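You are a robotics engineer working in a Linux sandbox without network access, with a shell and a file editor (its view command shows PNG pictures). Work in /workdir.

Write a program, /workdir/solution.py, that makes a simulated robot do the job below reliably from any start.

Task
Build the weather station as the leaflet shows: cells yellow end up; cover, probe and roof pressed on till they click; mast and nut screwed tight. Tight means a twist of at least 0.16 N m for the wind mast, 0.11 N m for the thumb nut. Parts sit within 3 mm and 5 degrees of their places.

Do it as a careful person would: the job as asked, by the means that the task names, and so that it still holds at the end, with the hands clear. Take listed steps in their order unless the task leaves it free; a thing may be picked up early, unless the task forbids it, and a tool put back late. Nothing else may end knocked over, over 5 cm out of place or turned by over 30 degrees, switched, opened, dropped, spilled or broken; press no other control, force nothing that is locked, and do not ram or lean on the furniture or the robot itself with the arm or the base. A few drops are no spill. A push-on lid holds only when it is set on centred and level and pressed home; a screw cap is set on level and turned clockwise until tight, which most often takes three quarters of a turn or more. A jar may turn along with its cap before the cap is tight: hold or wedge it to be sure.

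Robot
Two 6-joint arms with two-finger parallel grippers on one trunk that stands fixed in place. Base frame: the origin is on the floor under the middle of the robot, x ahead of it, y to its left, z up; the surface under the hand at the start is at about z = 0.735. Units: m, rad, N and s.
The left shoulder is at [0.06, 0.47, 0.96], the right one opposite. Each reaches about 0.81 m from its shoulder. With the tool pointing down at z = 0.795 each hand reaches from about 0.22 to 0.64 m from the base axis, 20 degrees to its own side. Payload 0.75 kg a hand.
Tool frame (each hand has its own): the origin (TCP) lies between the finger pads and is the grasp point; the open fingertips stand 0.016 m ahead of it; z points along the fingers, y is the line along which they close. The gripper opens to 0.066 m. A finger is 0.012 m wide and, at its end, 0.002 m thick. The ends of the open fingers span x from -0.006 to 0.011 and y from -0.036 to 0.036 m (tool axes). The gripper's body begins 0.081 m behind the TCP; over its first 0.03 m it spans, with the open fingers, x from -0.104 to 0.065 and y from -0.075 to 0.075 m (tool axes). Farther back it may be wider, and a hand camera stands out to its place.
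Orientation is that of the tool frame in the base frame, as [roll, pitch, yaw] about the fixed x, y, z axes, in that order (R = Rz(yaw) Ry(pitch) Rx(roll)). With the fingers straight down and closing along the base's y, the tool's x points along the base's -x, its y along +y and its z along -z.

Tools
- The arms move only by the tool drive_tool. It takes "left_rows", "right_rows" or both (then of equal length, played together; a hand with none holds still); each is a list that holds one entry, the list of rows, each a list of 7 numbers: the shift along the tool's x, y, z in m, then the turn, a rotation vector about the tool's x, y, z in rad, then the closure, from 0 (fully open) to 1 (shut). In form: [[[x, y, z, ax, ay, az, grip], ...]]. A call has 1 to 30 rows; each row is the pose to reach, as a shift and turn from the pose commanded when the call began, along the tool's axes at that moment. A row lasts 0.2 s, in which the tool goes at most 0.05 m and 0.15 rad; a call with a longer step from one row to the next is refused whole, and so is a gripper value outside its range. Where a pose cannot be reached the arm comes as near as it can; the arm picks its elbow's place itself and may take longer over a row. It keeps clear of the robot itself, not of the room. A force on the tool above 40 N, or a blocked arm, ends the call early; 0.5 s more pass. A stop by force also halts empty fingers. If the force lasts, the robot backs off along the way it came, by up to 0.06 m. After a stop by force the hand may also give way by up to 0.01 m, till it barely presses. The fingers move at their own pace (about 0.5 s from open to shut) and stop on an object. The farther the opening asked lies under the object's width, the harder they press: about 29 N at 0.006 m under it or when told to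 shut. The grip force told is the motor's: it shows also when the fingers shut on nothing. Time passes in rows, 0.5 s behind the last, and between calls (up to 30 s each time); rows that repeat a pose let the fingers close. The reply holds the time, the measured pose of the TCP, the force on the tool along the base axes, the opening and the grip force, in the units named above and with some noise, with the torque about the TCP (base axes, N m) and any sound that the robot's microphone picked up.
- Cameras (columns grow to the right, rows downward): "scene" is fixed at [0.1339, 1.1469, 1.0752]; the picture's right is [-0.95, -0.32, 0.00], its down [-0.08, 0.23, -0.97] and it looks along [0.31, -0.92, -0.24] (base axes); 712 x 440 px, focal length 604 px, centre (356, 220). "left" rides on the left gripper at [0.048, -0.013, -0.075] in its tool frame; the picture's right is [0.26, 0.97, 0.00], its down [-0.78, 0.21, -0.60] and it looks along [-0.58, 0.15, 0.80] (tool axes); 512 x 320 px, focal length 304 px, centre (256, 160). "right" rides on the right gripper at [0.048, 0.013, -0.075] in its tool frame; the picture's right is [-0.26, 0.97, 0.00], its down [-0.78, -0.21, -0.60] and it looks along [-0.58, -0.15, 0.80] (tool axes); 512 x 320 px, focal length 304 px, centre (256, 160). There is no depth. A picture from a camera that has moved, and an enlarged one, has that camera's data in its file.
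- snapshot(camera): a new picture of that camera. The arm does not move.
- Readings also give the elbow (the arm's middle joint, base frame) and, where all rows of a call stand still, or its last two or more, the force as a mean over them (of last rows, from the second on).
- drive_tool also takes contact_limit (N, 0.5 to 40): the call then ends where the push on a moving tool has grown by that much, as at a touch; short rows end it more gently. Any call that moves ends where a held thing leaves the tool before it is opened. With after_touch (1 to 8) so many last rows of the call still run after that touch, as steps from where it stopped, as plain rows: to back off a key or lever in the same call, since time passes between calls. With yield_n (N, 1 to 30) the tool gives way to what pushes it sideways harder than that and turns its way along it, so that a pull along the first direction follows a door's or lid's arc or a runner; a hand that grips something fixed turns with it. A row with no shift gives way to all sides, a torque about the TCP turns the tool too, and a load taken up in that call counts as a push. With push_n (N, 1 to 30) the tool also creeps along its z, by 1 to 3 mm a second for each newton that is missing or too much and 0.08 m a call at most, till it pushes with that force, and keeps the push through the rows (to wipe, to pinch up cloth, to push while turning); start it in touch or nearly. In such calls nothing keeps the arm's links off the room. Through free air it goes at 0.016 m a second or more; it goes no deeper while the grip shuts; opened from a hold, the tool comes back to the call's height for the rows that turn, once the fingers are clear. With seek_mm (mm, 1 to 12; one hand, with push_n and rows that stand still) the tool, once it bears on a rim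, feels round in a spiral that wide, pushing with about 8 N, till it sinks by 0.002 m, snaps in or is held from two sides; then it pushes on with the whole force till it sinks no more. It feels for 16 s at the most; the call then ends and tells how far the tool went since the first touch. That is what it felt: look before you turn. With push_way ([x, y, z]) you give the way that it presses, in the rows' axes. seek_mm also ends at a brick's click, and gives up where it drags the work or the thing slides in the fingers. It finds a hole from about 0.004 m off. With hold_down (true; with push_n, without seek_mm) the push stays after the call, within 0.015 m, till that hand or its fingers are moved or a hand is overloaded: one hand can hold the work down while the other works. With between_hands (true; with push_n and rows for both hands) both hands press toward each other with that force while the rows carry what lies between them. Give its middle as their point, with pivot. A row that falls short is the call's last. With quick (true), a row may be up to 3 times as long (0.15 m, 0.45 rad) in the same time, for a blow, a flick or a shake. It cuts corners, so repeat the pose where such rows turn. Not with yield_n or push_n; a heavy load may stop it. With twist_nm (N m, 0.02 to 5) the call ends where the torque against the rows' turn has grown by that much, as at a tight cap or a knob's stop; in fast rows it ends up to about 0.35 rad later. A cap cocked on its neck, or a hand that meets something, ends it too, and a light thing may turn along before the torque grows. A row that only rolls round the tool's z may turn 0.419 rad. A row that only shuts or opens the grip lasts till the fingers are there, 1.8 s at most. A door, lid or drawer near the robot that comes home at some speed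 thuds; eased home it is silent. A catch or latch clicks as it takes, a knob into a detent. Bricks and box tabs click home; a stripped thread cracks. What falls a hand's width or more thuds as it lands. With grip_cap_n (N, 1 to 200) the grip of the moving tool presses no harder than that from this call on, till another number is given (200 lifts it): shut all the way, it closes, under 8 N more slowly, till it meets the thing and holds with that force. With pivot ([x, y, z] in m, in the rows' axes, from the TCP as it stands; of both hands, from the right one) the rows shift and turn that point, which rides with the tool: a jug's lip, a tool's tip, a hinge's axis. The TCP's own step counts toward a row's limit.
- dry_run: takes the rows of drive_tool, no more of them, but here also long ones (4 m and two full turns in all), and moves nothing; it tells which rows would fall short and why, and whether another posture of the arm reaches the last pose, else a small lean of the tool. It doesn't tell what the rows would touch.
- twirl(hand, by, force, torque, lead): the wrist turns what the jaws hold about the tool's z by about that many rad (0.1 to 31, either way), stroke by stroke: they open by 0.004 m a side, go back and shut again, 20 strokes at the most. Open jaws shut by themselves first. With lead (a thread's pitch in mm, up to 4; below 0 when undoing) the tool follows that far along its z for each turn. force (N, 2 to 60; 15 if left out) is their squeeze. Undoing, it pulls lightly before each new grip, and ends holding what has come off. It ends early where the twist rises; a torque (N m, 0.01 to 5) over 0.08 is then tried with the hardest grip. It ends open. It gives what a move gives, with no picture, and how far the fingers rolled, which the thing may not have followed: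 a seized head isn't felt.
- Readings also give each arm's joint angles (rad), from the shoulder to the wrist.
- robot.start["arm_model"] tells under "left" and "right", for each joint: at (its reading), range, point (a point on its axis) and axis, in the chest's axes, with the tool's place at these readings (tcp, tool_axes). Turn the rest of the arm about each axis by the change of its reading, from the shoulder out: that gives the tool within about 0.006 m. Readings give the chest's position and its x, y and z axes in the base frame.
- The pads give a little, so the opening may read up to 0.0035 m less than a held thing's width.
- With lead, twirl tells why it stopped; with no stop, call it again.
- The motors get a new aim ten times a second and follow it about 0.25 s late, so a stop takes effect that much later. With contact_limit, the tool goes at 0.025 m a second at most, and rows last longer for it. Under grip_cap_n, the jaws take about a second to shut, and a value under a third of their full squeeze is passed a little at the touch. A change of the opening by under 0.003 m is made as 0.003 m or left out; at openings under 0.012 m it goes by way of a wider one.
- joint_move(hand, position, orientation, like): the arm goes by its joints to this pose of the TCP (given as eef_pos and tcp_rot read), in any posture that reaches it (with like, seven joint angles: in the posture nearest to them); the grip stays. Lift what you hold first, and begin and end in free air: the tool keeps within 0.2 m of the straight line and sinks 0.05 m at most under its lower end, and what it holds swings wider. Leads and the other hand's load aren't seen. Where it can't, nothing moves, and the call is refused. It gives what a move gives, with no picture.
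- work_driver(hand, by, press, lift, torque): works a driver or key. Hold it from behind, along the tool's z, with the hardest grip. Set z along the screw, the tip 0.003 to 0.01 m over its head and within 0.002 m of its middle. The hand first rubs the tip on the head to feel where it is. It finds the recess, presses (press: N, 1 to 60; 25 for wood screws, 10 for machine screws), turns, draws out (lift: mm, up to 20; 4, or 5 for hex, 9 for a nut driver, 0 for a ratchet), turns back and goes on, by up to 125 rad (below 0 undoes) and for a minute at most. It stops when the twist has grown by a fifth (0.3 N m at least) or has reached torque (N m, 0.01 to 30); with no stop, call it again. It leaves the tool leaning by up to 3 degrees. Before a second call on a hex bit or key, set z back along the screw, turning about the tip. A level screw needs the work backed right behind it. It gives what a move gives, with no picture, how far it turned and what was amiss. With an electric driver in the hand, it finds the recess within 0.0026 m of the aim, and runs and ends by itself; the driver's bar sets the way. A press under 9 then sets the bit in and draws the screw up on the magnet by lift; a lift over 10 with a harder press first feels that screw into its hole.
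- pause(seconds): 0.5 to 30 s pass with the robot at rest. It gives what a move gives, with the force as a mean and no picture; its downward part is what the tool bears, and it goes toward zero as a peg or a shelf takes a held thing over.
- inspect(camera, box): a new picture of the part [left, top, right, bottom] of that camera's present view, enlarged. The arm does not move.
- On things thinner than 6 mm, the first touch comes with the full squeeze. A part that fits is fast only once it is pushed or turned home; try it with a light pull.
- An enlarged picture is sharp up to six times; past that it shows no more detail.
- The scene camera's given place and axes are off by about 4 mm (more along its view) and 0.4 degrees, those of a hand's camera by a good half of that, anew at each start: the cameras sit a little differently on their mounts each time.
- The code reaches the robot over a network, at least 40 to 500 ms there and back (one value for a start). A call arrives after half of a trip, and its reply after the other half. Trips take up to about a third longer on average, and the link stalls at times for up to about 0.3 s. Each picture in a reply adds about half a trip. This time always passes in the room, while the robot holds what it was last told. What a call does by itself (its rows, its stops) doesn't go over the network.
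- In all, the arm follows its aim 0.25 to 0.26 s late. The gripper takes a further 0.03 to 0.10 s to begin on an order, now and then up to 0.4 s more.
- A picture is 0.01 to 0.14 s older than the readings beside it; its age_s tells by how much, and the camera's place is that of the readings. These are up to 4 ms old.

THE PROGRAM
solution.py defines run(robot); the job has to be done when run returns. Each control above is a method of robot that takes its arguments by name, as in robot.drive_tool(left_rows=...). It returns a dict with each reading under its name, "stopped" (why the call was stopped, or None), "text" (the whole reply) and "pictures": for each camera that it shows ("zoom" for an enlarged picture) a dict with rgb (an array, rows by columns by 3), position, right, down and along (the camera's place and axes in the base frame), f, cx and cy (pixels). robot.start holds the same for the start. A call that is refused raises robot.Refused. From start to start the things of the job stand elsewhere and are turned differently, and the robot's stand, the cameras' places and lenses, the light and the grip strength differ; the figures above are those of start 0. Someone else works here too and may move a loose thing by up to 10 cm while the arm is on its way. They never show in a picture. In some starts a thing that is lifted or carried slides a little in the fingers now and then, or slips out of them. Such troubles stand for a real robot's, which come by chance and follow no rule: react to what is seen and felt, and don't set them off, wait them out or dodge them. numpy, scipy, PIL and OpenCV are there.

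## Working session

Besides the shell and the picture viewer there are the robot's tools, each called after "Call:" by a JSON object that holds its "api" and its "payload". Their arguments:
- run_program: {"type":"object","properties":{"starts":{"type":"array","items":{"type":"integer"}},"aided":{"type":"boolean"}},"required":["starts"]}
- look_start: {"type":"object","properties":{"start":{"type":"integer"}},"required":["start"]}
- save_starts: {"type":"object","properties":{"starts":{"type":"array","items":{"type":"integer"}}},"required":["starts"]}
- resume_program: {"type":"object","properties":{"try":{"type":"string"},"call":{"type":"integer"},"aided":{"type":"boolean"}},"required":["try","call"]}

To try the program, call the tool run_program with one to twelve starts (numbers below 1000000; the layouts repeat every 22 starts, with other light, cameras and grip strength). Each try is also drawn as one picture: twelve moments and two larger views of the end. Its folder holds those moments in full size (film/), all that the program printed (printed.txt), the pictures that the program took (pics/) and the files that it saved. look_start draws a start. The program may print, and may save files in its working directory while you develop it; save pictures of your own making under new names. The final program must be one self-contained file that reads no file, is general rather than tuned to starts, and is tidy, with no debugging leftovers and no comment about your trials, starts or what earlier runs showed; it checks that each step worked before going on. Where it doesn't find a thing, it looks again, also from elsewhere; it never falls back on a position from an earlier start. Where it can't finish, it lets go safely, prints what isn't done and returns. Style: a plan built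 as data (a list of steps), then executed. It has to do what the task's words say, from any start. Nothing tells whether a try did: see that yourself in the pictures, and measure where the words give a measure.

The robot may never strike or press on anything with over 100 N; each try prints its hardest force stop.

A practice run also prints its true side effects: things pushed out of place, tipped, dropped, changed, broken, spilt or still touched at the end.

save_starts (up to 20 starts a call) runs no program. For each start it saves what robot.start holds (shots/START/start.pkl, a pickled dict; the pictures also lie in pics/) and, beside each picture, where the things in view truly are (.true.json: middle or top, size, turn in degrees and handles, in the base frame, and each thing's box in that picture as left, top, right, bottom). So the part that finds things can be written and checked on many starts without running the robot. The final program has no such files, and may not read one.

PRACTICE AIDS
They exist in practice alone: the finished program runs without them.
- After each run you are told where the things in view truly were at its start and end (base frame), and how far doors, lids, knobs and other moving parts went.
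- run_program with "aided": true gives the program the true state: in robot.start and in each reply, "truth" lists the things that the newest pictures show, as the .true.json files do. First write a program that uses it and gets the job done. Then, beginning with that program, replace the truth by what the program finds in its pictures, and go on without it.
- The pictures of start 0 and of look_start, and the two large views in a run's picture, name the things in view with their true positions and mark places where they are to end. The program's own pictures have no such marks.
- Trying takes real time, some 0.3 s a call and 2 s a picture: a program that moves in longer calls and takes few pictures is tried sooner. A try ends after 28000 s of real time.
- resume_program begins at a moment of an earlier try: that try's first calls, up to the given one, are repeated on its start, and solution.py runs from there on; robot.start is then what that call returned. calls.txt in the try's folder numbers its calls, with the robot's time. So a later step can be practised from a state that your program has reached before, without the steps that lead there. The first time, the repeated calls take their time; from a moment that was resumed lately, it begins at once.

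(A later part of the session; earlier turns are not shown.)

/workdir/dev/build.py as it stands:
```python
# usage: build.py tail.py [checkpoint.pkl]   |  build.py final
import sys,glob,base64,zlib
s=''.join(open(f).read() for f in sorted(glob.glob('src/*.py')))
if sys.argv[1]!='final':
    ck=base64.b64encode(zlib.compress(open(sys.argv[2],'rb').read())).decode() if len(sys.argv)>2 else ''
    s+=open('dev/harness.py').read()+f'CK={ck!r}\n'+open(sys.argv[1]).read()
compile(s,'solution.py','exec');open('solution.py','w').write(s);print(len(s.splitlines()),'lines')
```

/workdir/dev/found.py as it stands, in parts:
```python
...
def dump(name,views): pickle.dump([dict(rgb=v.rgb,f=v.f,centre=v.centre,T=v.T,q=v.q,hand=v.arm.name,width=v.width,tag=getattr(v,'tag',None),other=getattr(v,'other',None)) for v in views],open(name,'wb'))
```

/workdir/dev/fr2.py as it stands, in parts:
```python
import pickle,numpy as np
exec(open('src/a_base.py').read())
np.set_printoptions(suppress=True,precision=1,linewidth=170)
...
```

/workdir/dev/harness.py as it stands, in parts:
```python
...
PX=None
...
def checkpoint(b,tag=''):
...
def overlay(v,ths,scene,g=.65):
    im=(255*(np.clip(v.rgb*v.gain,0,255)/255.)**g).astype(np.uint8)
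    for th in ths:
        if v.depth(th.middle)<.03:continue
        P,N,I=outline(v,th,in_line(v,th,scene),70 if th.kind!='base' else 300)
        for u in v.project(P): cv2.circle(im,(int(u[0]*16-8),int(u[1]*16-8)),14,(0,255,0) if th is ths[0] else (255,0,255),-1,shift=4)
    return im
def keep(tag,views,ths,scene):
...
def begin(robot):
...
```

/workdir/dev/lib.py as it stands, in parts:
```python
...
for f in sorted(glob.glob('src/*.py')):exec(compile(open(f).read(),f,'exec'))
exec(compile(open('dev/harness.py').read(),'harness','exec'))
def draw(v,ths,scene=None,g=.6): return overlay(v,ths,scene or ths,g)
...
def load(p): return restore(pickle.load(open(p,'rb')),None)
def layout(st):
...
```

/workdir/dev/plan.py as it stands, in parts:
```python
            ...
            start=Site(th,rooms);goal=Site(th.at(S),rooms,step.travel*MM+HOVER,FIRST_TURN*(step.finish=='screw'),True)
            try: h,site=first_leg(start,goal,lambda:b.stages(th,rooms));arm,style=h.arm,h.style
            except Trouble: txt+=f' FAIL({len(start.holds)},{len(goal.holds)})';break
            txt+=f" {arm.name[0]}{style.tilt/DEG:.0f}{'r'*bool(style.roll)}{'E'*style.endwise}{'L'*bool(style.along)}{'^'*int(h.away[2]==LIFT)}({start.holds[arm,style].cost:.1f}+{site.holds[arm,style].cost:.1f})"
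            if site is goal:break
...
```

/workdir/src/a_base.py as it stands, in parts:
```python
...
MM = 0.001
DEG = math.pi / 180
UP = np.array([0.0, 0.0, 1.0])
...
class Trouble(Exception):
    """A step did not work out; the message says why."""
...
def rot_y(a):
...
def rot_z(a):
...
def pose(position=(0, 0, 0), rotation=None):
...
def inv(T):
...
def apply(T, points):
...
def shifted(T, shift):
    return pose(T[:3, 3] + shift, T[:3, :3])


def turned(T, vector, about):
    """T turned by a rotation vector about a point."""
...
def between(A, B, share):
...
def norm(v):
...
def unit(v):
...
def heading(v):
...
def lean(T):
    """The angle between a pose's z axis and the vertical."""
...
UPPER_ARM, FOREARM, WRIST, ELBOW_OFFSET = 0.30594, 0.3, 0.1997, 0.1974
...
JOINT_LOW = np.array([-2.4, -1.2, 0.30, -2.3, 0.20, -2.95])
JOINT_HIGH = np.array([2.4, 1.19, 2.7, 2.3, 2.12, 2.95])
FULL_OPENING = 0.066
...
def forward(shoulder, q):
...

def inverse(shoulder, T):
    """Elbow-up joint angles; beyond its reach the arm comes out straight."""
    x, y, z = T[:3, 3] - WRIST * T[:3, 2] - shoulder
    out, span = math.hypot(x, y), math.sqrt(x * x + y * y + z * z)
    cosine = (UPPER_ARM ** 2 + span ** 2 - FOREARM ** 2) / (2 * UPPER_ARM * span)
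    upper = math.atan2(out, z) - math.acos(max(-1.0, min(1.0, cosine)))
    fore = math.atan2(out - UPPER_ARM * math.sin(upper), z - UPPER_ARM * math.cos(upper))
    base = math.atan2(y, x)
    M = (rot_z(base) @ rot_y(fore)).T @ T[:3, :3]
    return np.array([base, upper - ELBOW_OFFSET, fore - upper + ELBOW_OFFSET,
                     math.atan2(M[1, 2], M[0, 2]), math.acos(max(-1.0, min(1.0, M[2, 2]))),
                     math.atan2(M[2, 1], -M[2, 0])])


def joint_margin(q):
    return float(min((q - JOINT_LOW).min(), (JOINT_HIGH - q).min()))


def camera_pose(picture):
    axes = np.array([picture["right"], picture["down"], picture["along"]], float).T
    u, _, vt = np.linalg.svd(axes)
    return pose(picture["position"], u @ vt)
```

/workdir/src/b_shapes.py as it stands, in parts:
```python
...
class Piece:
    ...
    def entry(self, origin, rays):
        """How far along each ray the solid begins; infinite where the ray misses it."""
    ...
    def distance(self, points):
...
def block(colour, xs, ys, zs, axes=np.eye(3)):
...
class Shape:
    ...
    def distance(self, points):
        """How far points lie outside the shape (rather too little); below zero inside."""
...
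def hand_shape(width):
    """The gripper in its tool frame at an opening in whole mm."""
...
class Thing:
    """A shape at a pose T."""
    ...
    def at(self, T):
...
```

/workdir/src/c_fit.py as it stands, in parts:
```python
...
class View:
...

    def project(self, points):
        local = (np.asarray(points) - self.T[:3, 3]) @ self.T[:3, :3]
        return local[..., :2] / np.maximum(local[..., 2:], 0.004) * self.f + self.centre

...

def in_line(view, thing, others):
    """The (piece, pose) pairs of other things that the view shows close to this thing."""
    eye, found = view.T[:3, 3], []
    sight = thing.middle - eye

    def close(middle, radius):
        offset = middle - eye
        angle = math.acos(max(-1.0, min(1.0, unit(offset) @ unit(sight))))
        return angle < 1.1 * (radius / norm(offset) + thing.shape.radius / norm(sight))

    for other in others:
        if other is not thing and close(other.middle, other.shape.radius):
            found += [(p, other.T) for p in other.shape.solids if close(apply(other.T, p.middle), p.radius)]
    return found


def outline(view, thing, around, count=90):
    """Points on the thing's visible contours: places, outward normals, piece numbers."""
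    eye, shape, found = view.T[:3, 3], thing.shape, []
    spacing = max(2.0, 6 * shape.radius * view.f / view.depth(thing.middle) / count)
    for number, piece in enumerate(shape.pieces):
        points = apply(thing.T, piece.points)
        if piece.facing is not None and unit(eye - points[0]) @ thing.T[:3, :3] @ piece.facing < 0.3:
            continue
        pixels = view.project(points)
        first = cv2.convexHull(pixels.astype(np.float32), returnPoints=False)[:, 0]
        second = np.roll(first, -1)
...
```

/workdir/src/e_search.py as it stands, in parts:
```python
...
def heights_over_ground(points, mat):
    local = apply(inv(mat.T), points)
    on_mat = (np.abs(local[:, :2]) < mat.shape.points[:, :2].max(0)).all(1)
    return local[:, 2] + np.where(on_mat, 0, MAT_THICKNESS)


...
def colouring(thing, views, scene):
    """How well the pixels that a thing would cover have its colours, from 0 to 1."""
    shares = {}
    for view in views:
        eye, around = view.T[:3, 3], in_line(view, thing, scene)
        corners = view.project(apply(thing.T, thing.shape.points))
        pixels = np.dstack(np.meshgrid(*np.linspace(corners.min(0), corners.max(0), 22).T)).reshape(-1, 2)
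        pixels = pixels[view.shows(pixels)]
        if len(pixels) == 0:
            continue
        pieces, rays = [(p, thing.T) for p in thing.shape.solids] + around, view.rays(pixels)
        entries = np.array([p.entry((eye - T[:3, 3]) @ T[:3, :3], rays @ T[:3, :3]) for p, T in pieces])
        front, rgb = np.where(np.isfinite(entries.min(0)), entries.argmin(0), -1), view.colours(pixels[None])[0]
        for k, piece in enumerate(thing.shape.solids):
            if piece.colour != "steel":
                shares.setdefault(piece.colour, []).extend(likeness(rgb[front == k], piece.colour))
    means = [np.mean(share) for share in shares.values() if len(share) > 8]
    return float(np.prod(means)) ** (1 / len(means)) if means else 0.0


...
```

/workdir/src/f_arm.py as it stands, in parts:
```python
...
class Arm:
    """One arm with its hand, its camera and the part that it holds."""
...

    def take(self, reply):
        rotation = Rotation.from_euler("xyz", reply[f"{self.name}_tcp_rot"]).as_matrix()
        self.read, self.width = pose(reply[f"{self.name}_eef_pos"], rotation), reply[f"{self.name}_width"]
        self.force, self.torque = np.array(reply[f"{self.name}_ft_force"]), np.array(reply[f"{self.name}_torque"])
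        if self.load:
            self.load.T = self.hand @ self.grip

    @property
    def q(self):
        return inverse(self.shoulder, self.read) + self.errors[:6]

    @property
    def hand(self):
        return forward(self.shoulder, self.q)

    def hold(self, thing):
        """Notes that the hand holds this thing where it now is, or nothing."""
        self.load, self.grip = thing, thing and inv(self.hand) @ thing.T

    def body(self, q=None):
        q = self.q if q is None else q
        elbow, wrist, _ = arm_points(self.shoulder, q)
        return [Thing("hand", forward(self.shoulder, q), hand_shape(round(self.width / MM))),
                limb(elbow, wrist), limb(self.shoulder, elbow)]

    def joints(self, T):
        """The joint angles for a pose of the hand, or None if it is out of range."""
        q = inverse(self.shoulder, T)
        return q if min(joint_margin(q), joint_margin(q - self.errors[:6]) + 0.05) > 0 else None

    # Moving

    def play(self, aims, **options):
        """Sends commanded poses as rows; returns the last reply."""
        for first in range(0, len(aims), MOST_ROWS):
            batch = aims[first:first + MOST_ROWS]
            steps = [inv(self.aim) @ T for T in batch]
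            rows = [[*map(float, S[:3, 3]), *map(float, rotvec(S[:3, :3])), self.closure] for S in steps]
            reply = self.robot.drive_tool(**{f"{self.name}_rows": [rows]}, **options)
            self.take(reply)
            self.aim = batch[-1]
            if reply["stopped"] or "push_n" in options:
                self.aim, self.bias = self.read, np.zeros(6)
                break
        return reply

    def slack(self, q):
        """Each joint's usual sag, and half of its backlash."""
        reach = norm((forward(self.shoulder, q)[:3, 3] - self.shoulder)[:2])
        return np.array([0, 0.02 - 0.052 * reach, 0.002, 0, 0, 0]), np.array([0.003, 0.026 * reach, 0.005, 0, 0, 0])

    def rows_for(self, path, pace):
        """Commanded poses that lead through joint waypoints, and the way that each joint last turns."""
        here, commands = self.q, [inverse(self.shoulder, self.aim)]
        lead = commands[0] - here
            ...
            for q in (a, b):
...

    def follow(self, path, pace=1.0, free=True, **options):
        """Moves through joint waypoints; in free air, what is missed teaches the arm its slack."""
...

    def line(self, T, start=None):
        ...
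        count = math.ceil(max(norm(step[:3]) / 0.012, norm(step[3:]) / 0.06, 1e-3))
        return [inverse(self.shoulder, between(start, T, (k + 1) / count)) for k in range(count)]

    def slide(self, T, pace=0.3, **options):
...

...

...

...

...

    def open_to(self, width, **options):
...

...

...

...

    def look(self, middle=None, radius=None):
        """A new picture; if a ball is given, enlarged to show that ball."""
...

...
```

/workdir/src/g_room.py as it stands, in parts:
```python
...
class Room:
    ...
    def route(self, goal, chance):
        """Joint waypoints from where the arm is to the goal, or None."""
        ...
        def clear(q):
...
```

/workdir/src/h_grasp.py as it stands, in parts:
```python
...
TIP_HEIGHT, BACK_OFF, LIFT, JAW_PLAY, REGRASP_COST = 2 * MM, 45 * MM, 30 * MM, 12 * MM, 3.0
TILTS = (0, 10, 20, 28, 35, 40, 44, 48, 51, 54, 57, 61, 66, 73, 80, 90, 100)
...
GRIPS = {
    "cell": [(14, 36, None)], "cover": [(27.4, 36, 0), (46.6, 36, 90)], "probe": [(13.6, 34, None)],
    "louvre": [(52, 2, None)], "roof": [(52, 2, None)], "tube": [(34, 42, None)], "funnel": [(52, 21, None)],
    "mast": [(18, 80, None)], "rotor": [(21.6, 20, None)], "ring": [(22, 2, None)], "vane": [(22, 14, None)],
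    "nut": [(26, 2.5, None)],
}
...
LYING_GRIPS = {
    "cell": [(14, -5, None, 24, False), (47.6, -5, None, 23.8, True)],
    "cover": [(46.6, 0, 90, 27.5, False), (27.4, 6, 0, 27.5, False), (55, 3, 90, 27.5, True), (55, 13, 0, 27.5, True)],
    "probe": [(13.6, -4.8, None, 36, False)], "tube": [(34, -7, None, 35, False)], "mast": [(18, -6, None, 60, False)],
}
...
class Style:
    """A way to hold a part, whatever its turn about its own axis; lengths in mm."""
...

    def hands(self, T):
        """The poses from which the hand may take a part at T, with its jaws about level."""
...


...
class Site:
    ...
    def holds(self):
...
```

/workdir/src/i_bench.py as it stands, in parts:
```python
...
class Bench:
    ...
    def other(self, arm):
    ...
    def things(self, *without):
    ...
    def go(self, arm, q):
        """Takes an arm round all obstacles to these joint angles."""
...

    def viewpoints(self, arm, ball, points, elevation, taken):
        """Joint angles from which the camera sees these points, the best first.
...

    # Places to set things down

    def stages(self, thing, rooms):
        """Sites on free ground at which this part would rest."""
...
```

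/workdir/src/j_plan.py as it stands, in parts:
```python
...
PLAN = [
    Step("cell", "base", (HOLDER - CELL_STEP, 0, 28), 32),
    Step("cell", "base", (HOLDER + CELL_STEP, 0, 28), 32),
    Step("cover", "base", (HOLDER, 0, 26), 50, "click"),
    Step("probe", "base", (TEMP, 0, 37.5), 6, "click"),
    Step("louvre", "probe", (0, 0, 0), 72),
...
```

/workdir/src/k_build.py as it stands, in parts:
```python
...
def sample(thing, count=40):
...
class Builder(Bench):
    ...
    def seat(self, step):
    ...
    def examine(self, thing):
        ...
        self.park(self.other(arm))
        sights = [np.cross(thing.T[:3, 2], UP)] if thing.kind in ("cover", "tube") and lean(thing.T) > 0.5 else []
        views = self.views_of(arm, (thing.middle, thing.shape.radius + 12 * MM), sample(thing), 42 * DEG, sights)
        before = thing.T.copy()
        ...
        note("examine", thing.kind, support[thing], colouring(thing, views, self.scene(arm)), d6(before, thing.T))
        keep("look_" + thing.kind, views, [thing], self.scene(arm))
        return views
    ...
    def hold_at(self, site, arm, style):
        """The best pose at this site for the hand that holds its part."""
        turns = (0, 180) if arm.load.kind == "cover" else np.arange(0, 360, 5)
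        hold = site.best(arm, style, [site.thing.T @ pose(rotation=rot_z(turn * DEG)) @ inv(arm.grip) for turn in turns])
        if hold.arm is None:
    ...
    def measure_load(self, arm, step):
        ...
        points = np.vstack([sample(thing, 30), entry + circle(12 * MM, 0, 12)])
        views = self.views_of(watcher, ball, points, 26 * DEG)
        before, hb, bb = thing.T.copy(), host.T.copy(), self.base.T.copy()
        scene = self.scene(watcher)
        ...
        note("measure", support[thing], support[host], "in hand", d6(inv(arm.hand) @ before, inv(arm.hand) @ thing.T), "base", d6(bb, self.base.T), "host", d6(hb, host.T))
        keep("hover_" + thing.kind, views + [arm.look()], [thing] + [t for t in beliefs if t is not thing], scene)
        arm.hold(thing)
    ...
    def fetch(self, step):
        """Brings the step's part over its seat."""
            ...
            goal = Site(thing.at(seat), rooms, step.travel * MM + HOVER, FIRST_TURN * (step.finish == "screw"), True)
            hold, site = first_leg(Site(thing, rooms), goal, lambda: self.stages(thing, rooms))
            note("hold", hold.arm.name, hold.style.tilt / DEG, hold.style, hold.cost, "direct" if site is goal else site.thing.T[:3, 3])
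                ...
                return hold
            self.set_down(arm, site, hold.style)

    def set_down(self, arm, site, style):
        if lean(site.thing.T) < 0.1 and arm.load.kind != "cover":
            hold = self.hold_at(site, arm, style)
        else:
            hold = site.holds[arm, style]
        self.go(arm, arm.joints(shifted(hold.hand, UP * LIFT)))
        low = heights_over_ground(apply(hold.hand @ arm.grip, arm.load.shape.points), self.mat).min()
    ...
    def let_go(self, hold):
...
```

View /workdir/pics/a.png

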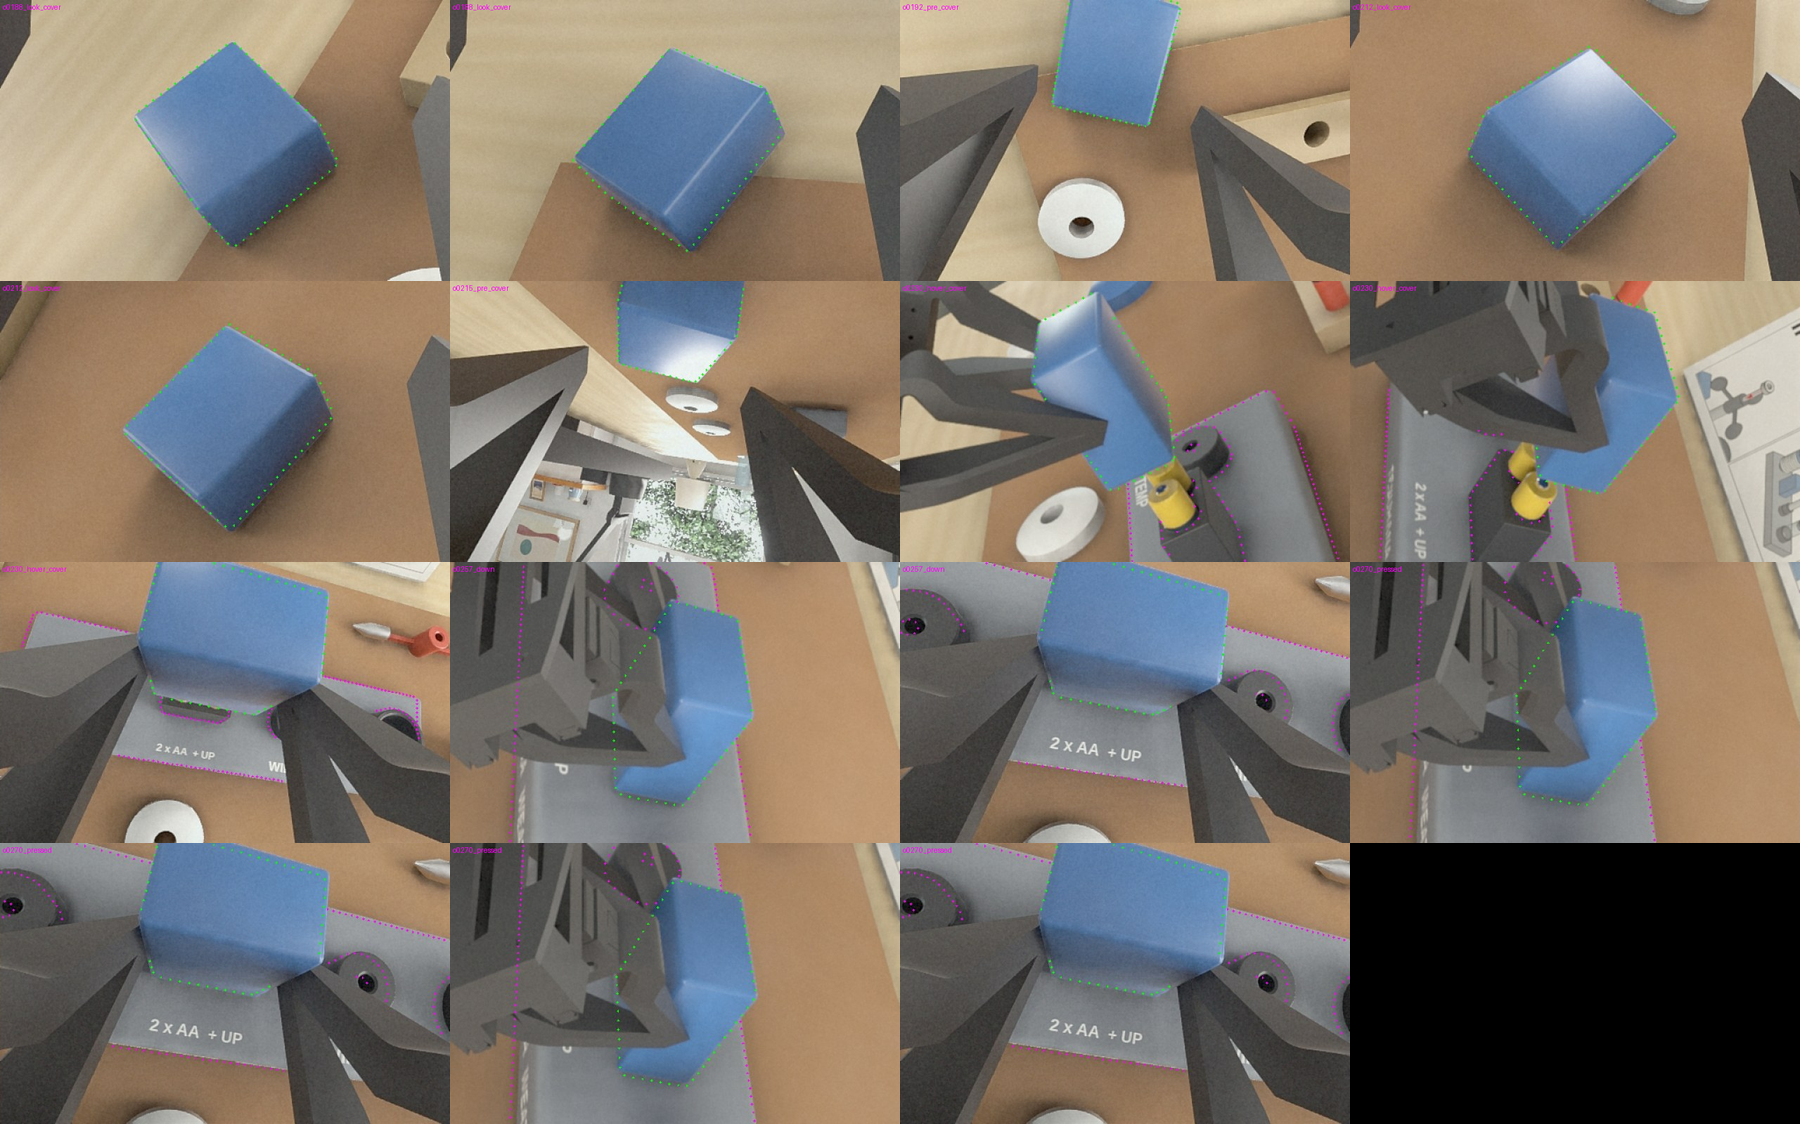

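```bash
cd /workdir
python3 - <<'E'
s=open('src/a_base.py').read()
a=s.index('def inverse(');b=s.index('def camera_pose(')
s=s[:a]+'''def inverse(shoulder, T):
    """Elbow-up joint angles for one pose or an array of them; beyond its reach the arm comes out straight."""
    x, y, z = np.moveaxis(T[..., :3, 3] - WRIST * T[..., :3, 2] - shoulder, -1, 0)
    out, base = np.hypot(x, y), np.arctan2(y, x)
    span = np.hypot(out, z)
    upper = np.arctan2(out, z) - np.arccos(np.minimum((UPPER_ARM ** 2 + span ** 2 - FOREARM ** 2) / (2 * UPPER_ARM * span), 1))
    fore = np.arctan2(out - UPPER_ARM * np.sin(upper), z - UPPER_ARM * np.cos(upper))
    (cb, cf), (sb, sf), (ex, ey, ez) = np.cos([base, fore]), np.sin([base, fore]), np.moveaxis(T[..., :3, :3], (-2, -1), (0, 1))
    ahead = cb * ex + sb * ey
    u, v, w = cf * ahead[2] - sf * ez[2], cb * ey[2] - sb * ex[2], sf * ahead + cf * ez
    return np.stack([base, upper - ELBOW_OFFSET, fore - upper + ELBOW_OFFSET,
                     np.arctan2(v, u), np.arctan2(np.hypot(u, v), w[2]), np.arctan2(w[1], -w[0])], -1)


def joint_margin(q):
    return np.minimum(q - JOINT_LOW, JOINT_HIGH - q).min(-1)


'''+s[b:]
s=s.replace('''    return pose(T[:3, 3] + shift, T[:3, :3])''','''    T = T.copy()
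    T[..., :3, 3] += shift
    return T''')
open('src/a_base.py','w').write(s)

s=open('src/f_arm.py').read()
a=s.index('    def joints(');b=s.index('    # Moving')
s=s[:a]+'''    def in_range(self, q):
        return np.minimum(joint_margin(q), joint_margin(q - self.errors[:6]) + 0.05) > 0

    def joints(self, T):
        """The joint angles for a pose of the hand, or None if it is out of range."""
        q = inverse(self.shoulder, T)
        return q if self.in_range(q) else None

'''+s[b:]
s=s.replace("        return [inverse(self.shoulder, between(start, T, (k + 1) / count)) for k in range(count)]","        return list(inverse(self.shoulder, np.array([between(start, T, (k + 1) / count) for k in range(count)])))")
open('src/f_arm.py','w').write(s)

s=open('src/e_search.py').read()
s=s.replace('''    on_mat = (np.abs(local[:, :2]) < mat.shape.points[:, :2].max(0)).all(1)
    return local[:, 2] +''','''    on_mat = (np.abs(local[..., :2]) < mat.shape.points[:, :2].max(0)).all(-1)
    return local[..., 2] +''')
open('src/e_search.py','w').write(s)

s=open('src/h_grasp.py').read()
a=s.index('    def hands(self');
s=s[:a]+'''    @property
    def azimuths(self):
        if self.azimuth is None:
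            return np.arange(0, 1 if self.endwise else 360, 7.5) * DEG
        return self.azimuth * DEG + np.array([0, math.pi])


@functools.cache
def styles(kind):
    ways = list(itertools.product(TILTS, GRIPS[kind]))
    ways += itertools.product(range(-56, 57, 7), LYING_GRIPS.get(kind, ()))
    return [Style(tilt * DEG, roll, *grip) for tilt, grip in ways for roll in (0, math.pi)]


@functools.cache
def grips(kind):
    """All poses of the hand in a part's frame, and the number of each one's style."""
    found = [(pose(rotation=rot_z(azimuth)) @ style.grip, number)
             for number, style in enumerate(styles(kind)) for azimuth in style.azimuths]
    return tuple(np.array(column) for column in zip(*found))


@dataclass
class Hold:
    """A hand's pose on a part, and the shift by which the open hand gets clear of it."""
    cost: float
    arm: Arm = None
    style: Style = None
    hand: np.ndarray = None
    away: np.ndarray = None


def strain(q):
    """A cost that grows toward the joints' limits and the singular postures."""
    room = np.maximum(np.minimum(q - JOINT_LOW, JOINT_HIGH - q), 0)
    return np.exp(-room / [0.1, 0.1, 0.17, 0.1, 0.13, 0.1]) @ [1.5, 1.5, 4, 1.5, 3, 1.5]


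def ground_lift(hands, openings, mat):
    """How far each of these poses has to be raised to keep the fingertips off the ground."""
    tips = np.vstack([piece.points for piece in hand_shape(0).solids[:2]])
    outward = np.repeat([[0, 0.5, 0], [0, -0.5, 0]], len(tips) // 2, 0)
    tips = np.concatenate([tips + outward * (openings - less)[:, None, None] for less in (0, JAW_PLAY)], 1)
    heights = heights_over_ground(tips @ hands[:, :3, :3].transpose(0, 2, 1) + hands[:, None, :3, 3], mat)
    return np.maximum(TIP_HEIGHT - heights.min(1), 0)


class Site:
    """A pose at which a part is taken or set down, with the best hold there for each arm and style.

    `rise` is the way straight up from there, and `sweep` the turn that a screw needs before it is let go.
    With `spins`, the part may come to stand there turned any way about its axis.
    """

    def __init__(self, thing, rooms, rise=LIFT, sweep=0.0, spins=False):
        self.thing, self.rooms, self.rise, self.sweep, self.spins = thing, rooms, rise, sweep, spins
        self.styles, self.holds = styles(thing.kind), {}
        T, (local, numbers) = thing.T, grips(thing.kind)
        hands = (T if thing.kind == "cover" else T @ pose(rotation=rot_z(heading(T[2, :2])))) @ local
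        level = (np.abs(hands[:, 2, 1]) < 0.3) & (hands[:, 2, 2] < -0.25)
        self.hands, self.numbers = hands[level], numbers[level]
        self.costs = np.full((len(rooms), len(self.styles)), math.inf)      # too low, until checked
        for row, arm in zip(self.costs, rooms):
            costs, numbers, *_ = self.options(arm, self.hands, self.numbers)
            np.minimum.at(row, numbers, costs)

    def swept(self, hands, share=1.0):
        return turned(np.eye(4), -share * self.sweep * self.thing.T[:3, 2], self.thing.T[:3, 3]) @ hands

    def options(self, arm, hands, numbers):
        """The holds within the arm's range: costs, style numbers, poses, ways out and the joint angles passed."""
        near = arm.in_range(inverse(arm.shoulder, hands))
        hands, numbers = hands[near], numbers[near]
        opening, fuss = np.array([(s.opening, 0.3 * bool(s.roll) + s.endwise) for s in self.styles])[numbers].T
        lift = ground_lift(hands, opening, self.rooms[arm].mat)
        hands = shifted(hands, lift[:, None] * UP)
        last, found = self.swept(hands), []
        poses = [hands, shifted(hands, UP * self.rise), shifted(hands, UP * self.rise / 2)]
        poses += [self.swept(hands, 0.5), last] if self.sweep else []
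        slant = 2 * (hands[:, 2, 2] + 1) + (hands[:, 2, 1] / 0.2) ** 2 + fuss
        for back, up, extra in ((BACK_OFF, 0, 0), (0, LIFT, 0.3), (1.7 * BACK_OFF, 0, 0.4)):
            away = up * UP - back * last[:, :3, 2]
            paths = inverse(arm.shoulder, np.stack(poses + [shifted(last, away / 2), shifted(last, away)], 1))
            good = arm.in_range(paths).all(1) & (np.ptp(paths, axis=1).max(1) < 1 + 2 * self.sweep) & (lift < 5 * MM)
            costs = slant + extra + (strain(paths[:, 0]) + strain(paths).max(1)) / 2
            found.append([column[good] for column in (costs, numbers, hands, away, paths)])
        return [np.concatenate(column) for column in zip(*found)]

    def fits(self, hand, style, away):
        """Whether the fingers can get to the part and close on it without meeting the rest of it."""
        tests = [(1, 0.0, 4 * MM)]
        if not (self.spins and self.thing.kind in ("rotor", "vane")):
            tests += [(0, (style.span + 4) * MM, 0.2 * MM)] + [(share, style.opening, 2 * MM) for share in (0, 0.3, 0.6)]
        return all(hand_shape(round(width / MM)).distance(
            apply(inv(shifted(hand, share * away)) @ self.thing.T, self.thing.shape.skin)).min() > margin
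            for share, width, margin in tests)

    def best(self, arm, style, hands):
        """The cheapest hold, among these poses of the hand, that is within reach and clear."""
        room, best = self.rooms[arm], Hold(math.inf)
        options = zip(*self.options(arm, hands, np.full(len(hands), self.styles.index(style))))
        for cost, _, hand, away, path in sorted(options, key=lambda option: option[0]):
            spare = 10 * MM if cost < best.cost else 0
            for q in path:
                spare = room.spare(q, style.opening, spare, low=True) if spare > 0 else 0
            cost += 2.5 * (1 - spare / (10 * MM)) ** 2
            if spare > 0 and cost < best.cost and self.fits(self.swept(hand), style, away) \\
                    and room.spare(path[-1], 0, 3 * MM) >= 3 * MM:
                best = Hold(cost, arm, style, hand, away)
        return best

    def check(self, key):
        """Works out one entry of the costs in full; tells whether that was still to do."""
        if key in self.holds:
            return False
        side, number = divmod(key, len(self.styles))
        self.holds[key] = self.best(list(self.rooms)[side], self.styles[number], self.hands[self.numbers == number])
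        self.costs.flat[key] = self.holds[key].cost
        return True


def cheapest_way(start, goal, stages):
    """The cheapest way to carry a part to its goal, if need be by way of stages: its cost and its legs.

    A leg is the hold that takes the part, the site that it goes to, and the hold there.
    """
    sites = [start, goal] + stages
    while True:
        costs = np.array([site.costs.ravel() for site in sites])
        rests = [np.where(np.arange(len(sites)) == 1, 0, math.inf)]
        for _ in range(3):
            via = (costs + (costs + rests[-1][:, None]).min(0)).min(1) + REGRASP_COST
            rests.append(np.r_[math.inf, 0, via[2:]])
        here, legs, total = 0, [], (costs[0] + costs + rests[-1][:, None]).min()
        while here != 1 and total < math.inf:
            following, key = divmod(int(np.argmin(costs[here] + costs + rests.pop()[:, None])), costs.shape[1])
            legs.append((sites[here], sites[following], key))
            here = following
        ends = [(site, key) for *pair, key in legs for site in pair]
        if not any(site.check(key) for site, key in ends[:1] + ends[::-1]):
            return total, [(a.holds[key], b, b.holds[key]) for a, b, key in legs]


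def first_leg(start, goal, stages):
    cost, legs = cheapest_way(start, goal, [])
    if cost > REGRASP_COST + 2:
        cost, legs = cheapest_way(start, goal, stages())
    if not legs:
        raise Trouble(f"no hand can bring the {start.thing.kind} to its place")
    return legs[0]
'''
open('src/h_grasp.py','w').write(s)
s=open('src/k_build.py').read()
s=s.replace("hold = site.best(arm, style, [site.thing.T @ pose(rotation=rot_z(turn * DEG)) @ inv(arm.grip) for turn in turns])","hold = site.best(arm, style, site.thing.T @ [pose(rotation=rot_z(turn * DEG)) for turn in turns] @ inv(arm.grip))")
s=s.replace("hold, site = first_leg(","hold, site, there = first_leg(").replace("self.set_down(arm, site, hold.style)","self.set_down(site, there)")
s=s.replace('''    def set_down(self, arm, site, style):
        if lean(site.thing.T) < 0.1 and arm.load.kind != "cover":
            hold = self.hold_at(site, arm, style)
        else:
            hold = site.holds[arm, style]
''','''    def set_down(self, site, hold):
        arm = hold.arm
        if lean(site.thing.T) < 0.1 and arm.load.kind != "cover":
            hold = self.hold_at(site, arm, hold.style)
''')
open('src/k_build.py','w').write(s)
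s=open('dev/plan.py').read()
s=s.replace("h,site=first_leg","h,site,h2=first_leg").replace("start.holds[arm,style]","h").replace("site.holds[arm,style]","h2")
open('dev/plan.py','w').write(s)
E
export OMP_NUM_THREADS=1 OPENBLAS_NUM_THREADS=1; (python3 dev/plan.py 0 1 3 14 > /tmp/a.txt 2>&1 & python3 dev/plan.py 2 7 11 16 18; wait; cat /tmp/a.txt)
```

```text
2 30s cell l20(0.3+1.9) | cell l10(0.0+1.8) | cover l-7L(0.2+0.1)> l54(0.4+1.0) | probe l10(0.1+0.1) | louvre l0(0.0+0.5) | louvre l10(0.1+1.1) | louvre l10(0.1+1.1) | louvre l10(0.2+0.7) | roof l20(1.5+0.4) | tube l28(0.3+0.6) | funnel r28(0.2+0.6) | mast r44(0.6+2.7) | rotor r48(0.6+1.2) | ring r48(0.3+1.8) | vane r48(0.8+1.2) | nut r54(0.8+1.6)
7 27s cell l20(0.1+1.9) | cell l20(0.2+1.9) | cover l49L(0.5+0.7) | probe l10(0.2+0.1) | louvre l10(0.1+0.5) | louvre l10(0.1+1.2) | louvre l10(0.1+1.1) | louvre l20r(1.0+1.2) | roof l10(0.4+0.3) | tube r20(0.1+0.3) | funnel r20(0.1+0.4) | mast r35(0.4+0.8) | rotor r40(0.7+0.7) | ring r40(0.5+1.4) | vane r40(1.2+0.7) | nut r44(0.7+1.1)
11 15s cell l28(0.4+2.2) | cell l35(0.4+2.4) | cover l42EL(2.4+1.6)> l61(0.3+1.3) | probe l28(0.5+0.3) | louvre l28(0.4+0.4) | louvre l28(0.2+1.1) | louvre l28(0.3+1.0) | louvre l20(0.2+1.0) | roof l20(0.4+0.5) | tube r28(0.3+0.7) | funnel r35(0.2+0.5) | mast r48(0.7+2.0) | rotor r48(0.9+1.2) | ring r48(0.8+1.8) | vane r48(1.5+1.1) | nut r54(0.9+1.5)
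16 13s cell l35(0.4+2.4) | cell l40(0.5+2.9) | cover l-35L(1.7+0.4)> l42L(0.6+1.3) | probe l28(0.6+0.4) | louvre l28(0.4+0.4) | louvre l28^(1.1+1.2) | louvre l28(0.4+1.1) | louvre l20(0.2+1.1) | roof l20(0.3+0.7) | tube r35(1.0+0.5) | funnel r28(0.3+0.4) | mast r40(0.5+0.8) | rotor r40(1.1+0.8) | ring r40(0.7+1.4) | vane r44(2.0+0.8) | nut r44(1.0+1.2)
18 30s cell l20(0.1+1.9) | cell l90(0.9+0.0)> l57(0.4+2.7) | cover l90(0.1+0.1)> l42L(0.6+0.9) | probe l20(0.2+0.2) | louvre l10(0.1+0.5) | louvre l10(0.1+1.2) | louvre l10(0.1+1.2) | louvre l20(0.7+0.9) | roof l10(1.0+0.3) | tube r73(0.8+1.6) | funnel r20(0.2+0.3) | mast r35(0.4+0.8) | rotor r40(0.7+0.7) | ring r40(0.6+1.4) | vane r40(1.2+0.7) | nut r40(0.5+1.2)
0 35s cell l28(0.6+2.0) | cell l10(0.1+1.8) | cover l73(1.3+2.0) | probe l10(0.1+0.1) | louvre l28(0.3+0.3) | louvre l28(1.2+1.0) | louvre l10(0.1+1.1) | louvre l28r(1.5+1.3) | roof l0(0.0+0.3) | tube l20(0.2+0.5) | funnel r40(0.5+0.8) | mast l44(1.5+0.9) | rotor r61(1.4+2.2) | ring r57(1.7+2.7) | vane r51^(7.4+0.9)> l20(0.1+0.2) | nut l20(0.5+0.6)
1 31s cell l10(0.1+1.8) | cell l20(0.2+1.8) | cover l-14L(0.3+0.4)> l35L(0.5+1.1) | probe l10(0.2+0.1) | louvre l20(1.1+0.6) | louvre l10(0.1+1.1) | louvre l10(0.1+1.1) | louvre l10(0.4+0.7) | roof l0(0.0+0.3) | tube l35(0.4+0.7) | funnel r28(0.3+0.5) | mast r44(0.6+2.0) | rotor r48(0.8+1.2) | ring r28(0.7+0.3)> l28(0.3+1.0) | vane r48(0.8+1.1) | nut r51(0.9+1.6)
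3 28s cell l20(0.1+1.9) | cell l20(0.1+2.0) | cover l-28L(0.6+0.3)> l42L(0.5+0.9) | probe l20(0.2+0.2) | louvre l10(0.1+0.5) | louvre l10(0.1+1.2) | louvre l10(0.1+1.2) | louvre l0(0.2+1.0) | roof l10(0.1+0.3) | tube r20(0.1+0.3) | funnel r20(0.2+0.3) | mast r35(0.4+0.8) | rotor r40(0.7+0.7) | ring r40(0.8+1.3) | vane r40(1.2+0.7) | nut r40(0.5+1.2)
14 13s cell l35(0.4+2.4) | cell l57r^(1.5+3.1) | cover l-49rL(2.2+1.2)> r49L(1.0+1.0) | probe l28(0.5+0.4) | louvre l28(1.1+0.4) | louvre l28(0.3+1.2) | louvre l28(0.3+1.1) | louvre l20(0.2+1.1) | roof l20(0.1+0.6) | tube r10(0.0+0.1) | funnel r10(0.1+0.1) | mast r20(0.1+0.3) | rotor r28(0.3+0.3) | ring r28(0.1+1.0) | vane r28(0.6+0.3) | nut r28(0.8+0.7)
```

```bash
cd /workdir && python3 - <<'E'
s=open('src/i_bench.py').read()
a=s.index('    def viewpoints(');b=s.index('    # Places to set things down')
s=s[:a]+'''    def viewpoints(self, arm, ball, points, elevation, side):
        """Joint angles from which the camera sees these points in a ball (middle, radius), the best first.

        The best are near and at about this elevation; if a level direction is given, they look along or against it.
        """
        middle, radius = ball
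        target, scene = Thing("ball", pose(middle), Shape(block("black", *[(-radius / MM, radius / MM)] * 3))), self.scene(arm)
        distances = 0.165 + radius + np.array([0, 0.05, 0.11, 0.18, 0.26])
        mounts = np.array([pose((0, 0, -d), rot_z(roll)) for d in distances for roll in (0, -0.6, 0.6)]) @ inv(arm.true_mount)
        rated, here = [], arm.q
        for azimuth, rise in itertools.product(np.arange(0, 360, 12) * DEG, np.array([14, 22, 31, 41, 52, 64, 80]) * DEG):
            axes = rot_z(azimuth) @ rot_y(math.pi / 2 + rise) @ rot_z(-math.pi / 2)
            qs = inverse(arm.shoulder, pose(middle, axes) @ mounts)
            if arm.in_range(qs).any():
                eye, unhidden = middle - distances[1] * axes[:, 2], np.ones(len(points), bool)
                for piece, T in in_line(eye, target, scene):
                    origin, local = apply(inv(T), eye), apply(inv(T), points)
                    unhidden &= (piece.entry(origin, local - origin) > 0.98) | (piece.distance(local) < MM)
                worth = 5 * unhidden.mean() - ((rise - elevation) / 0.5) ** 2 - 4 * np.repeat(distances, 3) \\
                    - 0.4 * strain(qs) - 0.12 * np.abs(qs - here).max(1)
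                worth += 0 if side is None else 4 * min(abs(side @ axes[:, 2]), 0.8)
                rated += [item for item in zip(worth, qs) if arm.in_range(item[1])]
        return [q for _, q in sorted(rated, key=lambda item: -item[0])]

    def go_to_see(self, arm, ball, points, elevation, side=None):
        """Takes the camera to the best free viewpoint; returns the level direction across its line of sight."""
        if arm.width < FULL_OPENING - 4 * MM:
            arm.open_to(FULL_OPENING)
        room = self.room(arm)
        free = (q for q in self.viewpoints(arm, ball, points, elevation, side)
                if room.spare(q, FULL_OPENING, 20 * MM) >= 20 * MM)
        for q in itertools.islice(free, 4):
            path = room.route(q, self.chance)
            if path:
                arm.follow([via for via in path for _ in range(2)])
                return unit(np.cross(ball[0] - (arm.hand @ arm.true_mount)[:3, 3], UP))
        raise Trouble(f"the {arm.name} camera finds no place to look from")

    def views_of(self, arm, ball, points, elevation, side=None):
        """Two enlarged pictures of a ball, from different sides."""
        views = []
        for _ in range(2):
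            side = self.go_to_see(arm, ball, points, elevation, side)
            views.append(arm.look(*ball))
        return views

'''+s[b:]
open('src/i_bench.py','w').write(s)
s=open('src/c_fit.py').read()
s=s.replace('''def in_line(view, thing, others):
    """The (piece, pose) pairs of other things that the view shows close to this thing."""
    eye, found = view.T[:3, 3], []
    sight = thing.middle - eye
''','''def in_line(eye, thing, others):
    """The (piece, pose) pairs of other things that show close to this thing, as seen from a point."""
    sight, found = thing.middle - eye, []
''').replace("in_line(view, thing, scene)","in_line(view.eye, thing, scene)").replace("eye, shape, found = view.T[:3, 3],","eye, shape, found = view.eye,")
s=s.replace('''    def project(self''','''    @property
    def eye(self):
        return self.T[:3, 3]

    def project(self''')
open('src/c_fit.py','w').write(s)
s=open('src/e_search.py').read()
s=s.replace("eye, around = view.T[:3, 3], in_line(view, thing, scene)","eye, around = view.eye, in_line(view.eye, thing, scene)")
open('src/e_search.py','w').write(s)
s=open('dev/harness.py').read()
s=s.replace("in_line(v,th","in_line(v.eye,th")
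s+='''MOTION=[]
_play=Arm.play
def _logged(self,aims,**o):
    r=_play(self,aims,**o);MOTION.append((PX.n,self.name,self.shoulder,self.aim,self.read,self.force,self.torque,self.width));pickle.dump(MOTION,open('motion.pkl','wb'));return r
Arm.play=_logged
'''
open('dev/harness.py','w').write(s)
s=open('src/k_build.py').read()
s=s.replace('''sights = [np.cross(thing.T[:3, 2], UP)] if thing.kind in ("cover", "tube") and lean(thing.T) > 0.5 else []''','''side = thing.T[:3, 2] if thing.kind in ("cover", "tube") and lean(thing.T) > 0.5 else None''').replace("42 * DEG, sights)","38 * DEG, side)")
s=s.replace('''views = self.views_of(watcher, ball, points, 26 * DEG)
''','''views = self.views_of(watcher, ball, points, 20 * DEG) + [arm.look()]
''').replace('views + [arm.look()], [thing]','views, [thing]')
open('src/k_build.py','w').write(s)
E
cat > dev/e1.py <<'E'
exec(open('dev/lib.py').read())
for st in (0,1,2,3,7,11,14,16,18):
    b=layout(st);th=[t for t in b.loose if t.kind=='cover'][0];out=[]
    for arm in b.arms:
        t0=time.time();room=b.room(arm,alone=True);ball=(th.middle,th.shape.radius+.012)
        q=next((q for q in b.viewpoints(arm,ball,sample(th),38*DEG,th.T[:3,2]) if room.spare(q,FULL_OPENING,.02)>=.02),None)
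        if q is None: out.append(None);continue
        s=th.middle-(forward(arm.shoulder,q)@arm.true_mount)[:3,3];out.append(f'{arm.name} d={norm(s):.2f} facing={unit(s)@th.T[:3,2]:.2f} t={time.time()-t0:.1f}')
    print(st,th.middle,th.T[:3,2],out)
E
OMP_NUM_THREADS=1 python3 dev/e1.py
```

```text
0 [0.55 0.62 0.75] [ 0.63  0.78 -0.04] ['left d=0.32 facing=0.82 t=0.5', None]
1 [0.65 0.49 0.76] [ 0.63 -0.78 -0.  ] ['left d=0.21 facing=0.73 t=0.1', None]
2 [0.57 0.32 0.76] [0.99 0.15 0.02] ['left d=0.26 facing=0.74 t=0.2', 'right d=0.39 facing=0.66 t=0.1']
3 [0.69 0.42 0.76] [ 0.92 -0.39 -0.04] ['left d=0.21 facing=0.76 t=0.1', None]
7 [0.56 0.49 0.76] [ 0.09 -0.96  0.25] ['left d=0.21 facing=-0.79 t=0.1', 'right d=0.47 facing=-0.81 t=0.0']
11 [0.73 0.42 0.76] [ 0.67  0.74 -0.04] ['left d=0.26 facing=0.78 t=0.1', 'right d=0.47 facing=0.88 t=0.0']
14 [0.71 0.26 0.76] [ 0.96  0.1  -0.25] ['left d=0.21 facing=0.79 t=0.1', 'right d=0.47 facing=0.80 t=0.0']
16 [0.73 0.46 0.76] [ 0.97 -0.25 -0.03] ['left d=0.26 facing=0.76 t=0.1', None]
18 [0.55 0.28 0.76] [1.   0.04 0.  ] ['left d=0.32 facing=0.70 t=0.2', 'right d=0.32 facing=0.70 t=0.1']
```

```bash
cd /workdir && cat > dev/t_exp.py <<'E'
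def run(robot):
    b=begin(robot);arm=b.arms[0];th=arm.load
    b.let_go(Hold(0,arm,Style(0,0,46.6,0,0),None,-BACK_OFF*arm.hand[:3,2]));th.T=b.seat(PLAN[2]);b.loose.remove(th);b.built.append(th);checkpoint(b,'done')
    for step in PLAN[3:4]:
        hold=b.fetch(step);arm=hold.arm;checkpoint(b,'hover')
        arm.slide(shifted(arm.hand,UP*.02));w=b.other(arm);p=arm.load.T[:3,3]
        v=b.views_of(w,(p,.025),sample(arm.load),0);keep('under',v,[arm.load,b.base],b.things());checkpoint(b,'under')
E
python3 dev/build.py dev/t_exp.py runs/016_start3/ck270.pkl
```

```text
1893 lines
```

Call:
{"api": "resume_program", "payload": {"try": "016_start3", "call": 270}}

```text
start 3: the program ran to its end; ended at 666 s after 26 calls; force stops 1, the hardest at 40 N; side effects: station probe is still touched; picture: runs/017_start3/film.png
truly, at the start (base frame, m): penlight cell middle [0.518, 0.328, 0.769], turned -157.0 degrees; penlight cell middle [0.474, 0.366, 0.769], turned -62.0 degrees; shield louvre middle [0.447, 0.087, 0.75], turned -163.0 degrees; shield louvre middle [0.418, 0.461, 0.75], turned 91.0 degrees; shield louvre middle [0.601, 0.455, 0.75], turned 52.0 degrees; shield louvre middle [0.446, 0.201, 0.75], turned 16.0 degrees; rain tube middle [0.479, -0.199, 0.779], turned 137.0 degrees; rain funnel middle [0.494, -0.323, 0.76], turned -20.0 degrees; cup rotor middle [0.691, -0.322, 0.759], turned 17.0 degrees; spacer ring middle [0.588, -0.214, 0.748], turned 78.0 degrees; wind vane middle [0.645, -0.126, 0.764], turned -90.0 degrees; cell cover middle [0.692, 0.418, 0.758], turned -114.0 degrees; temperature probe middle [0.63, 0.265, 0.786], turned -90.0 degrees; shield roof middle [0.492, 0.474, 0.753], turned -70.0 degrees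; wind mast middle [0.54, -0.175, 0.834], turned -90.0 degrees; thumb nut middle [0.509, -0.417, 0.743], turned -78.0 degrees
truly, at the end (base frame, m): shield louvre middle [0.448, 0.087, 0.75], turned -163.0 degrees; shield louvre middle [0.419, 0.461, 0.75], turned 91.0 degrees; shield louvre middle [0.602, 0.455, 0.75], turned 52.0 degrees; shield louvre middle [0.447, 0.201, 0.75], turned 16.0 degrees; rain tube middle [0.48, -0.199, 0.779], turned 137.0 degrees; rain funnel middle [0.495, -0.323, 0.76], turned -20.0 degrees; cup rotor middle [0.691, -0.323, 0.759], turned 17.0 degrees; spacer ring middle [0.589, -0.214, 0.748], turned 77.0 degrees; wind vane middle [0.646, -0.126, 0.764], turned -90.0 degrees; cell cover middle [0.541, 0.084, 0.799], turned 90.0 degrees; temperature probe middle [0.54, 0.158, 0.857], turned -62.0 degrees; shield roof middle [0.493, 0.474, 0.753], turned -70.0 degrees; wind mast middle [0.541, -0.175, 0.834], turned -90.0 degrees; thumb nut middle [0.509, -0.417, 0.743], turned -78.0 degrees; weather station base middle [0.541, 0.049, 0.774], turned -90.0 degrees; cork work board middle [0.541, 0.05, 0.747], turned -90.0 degrees
```

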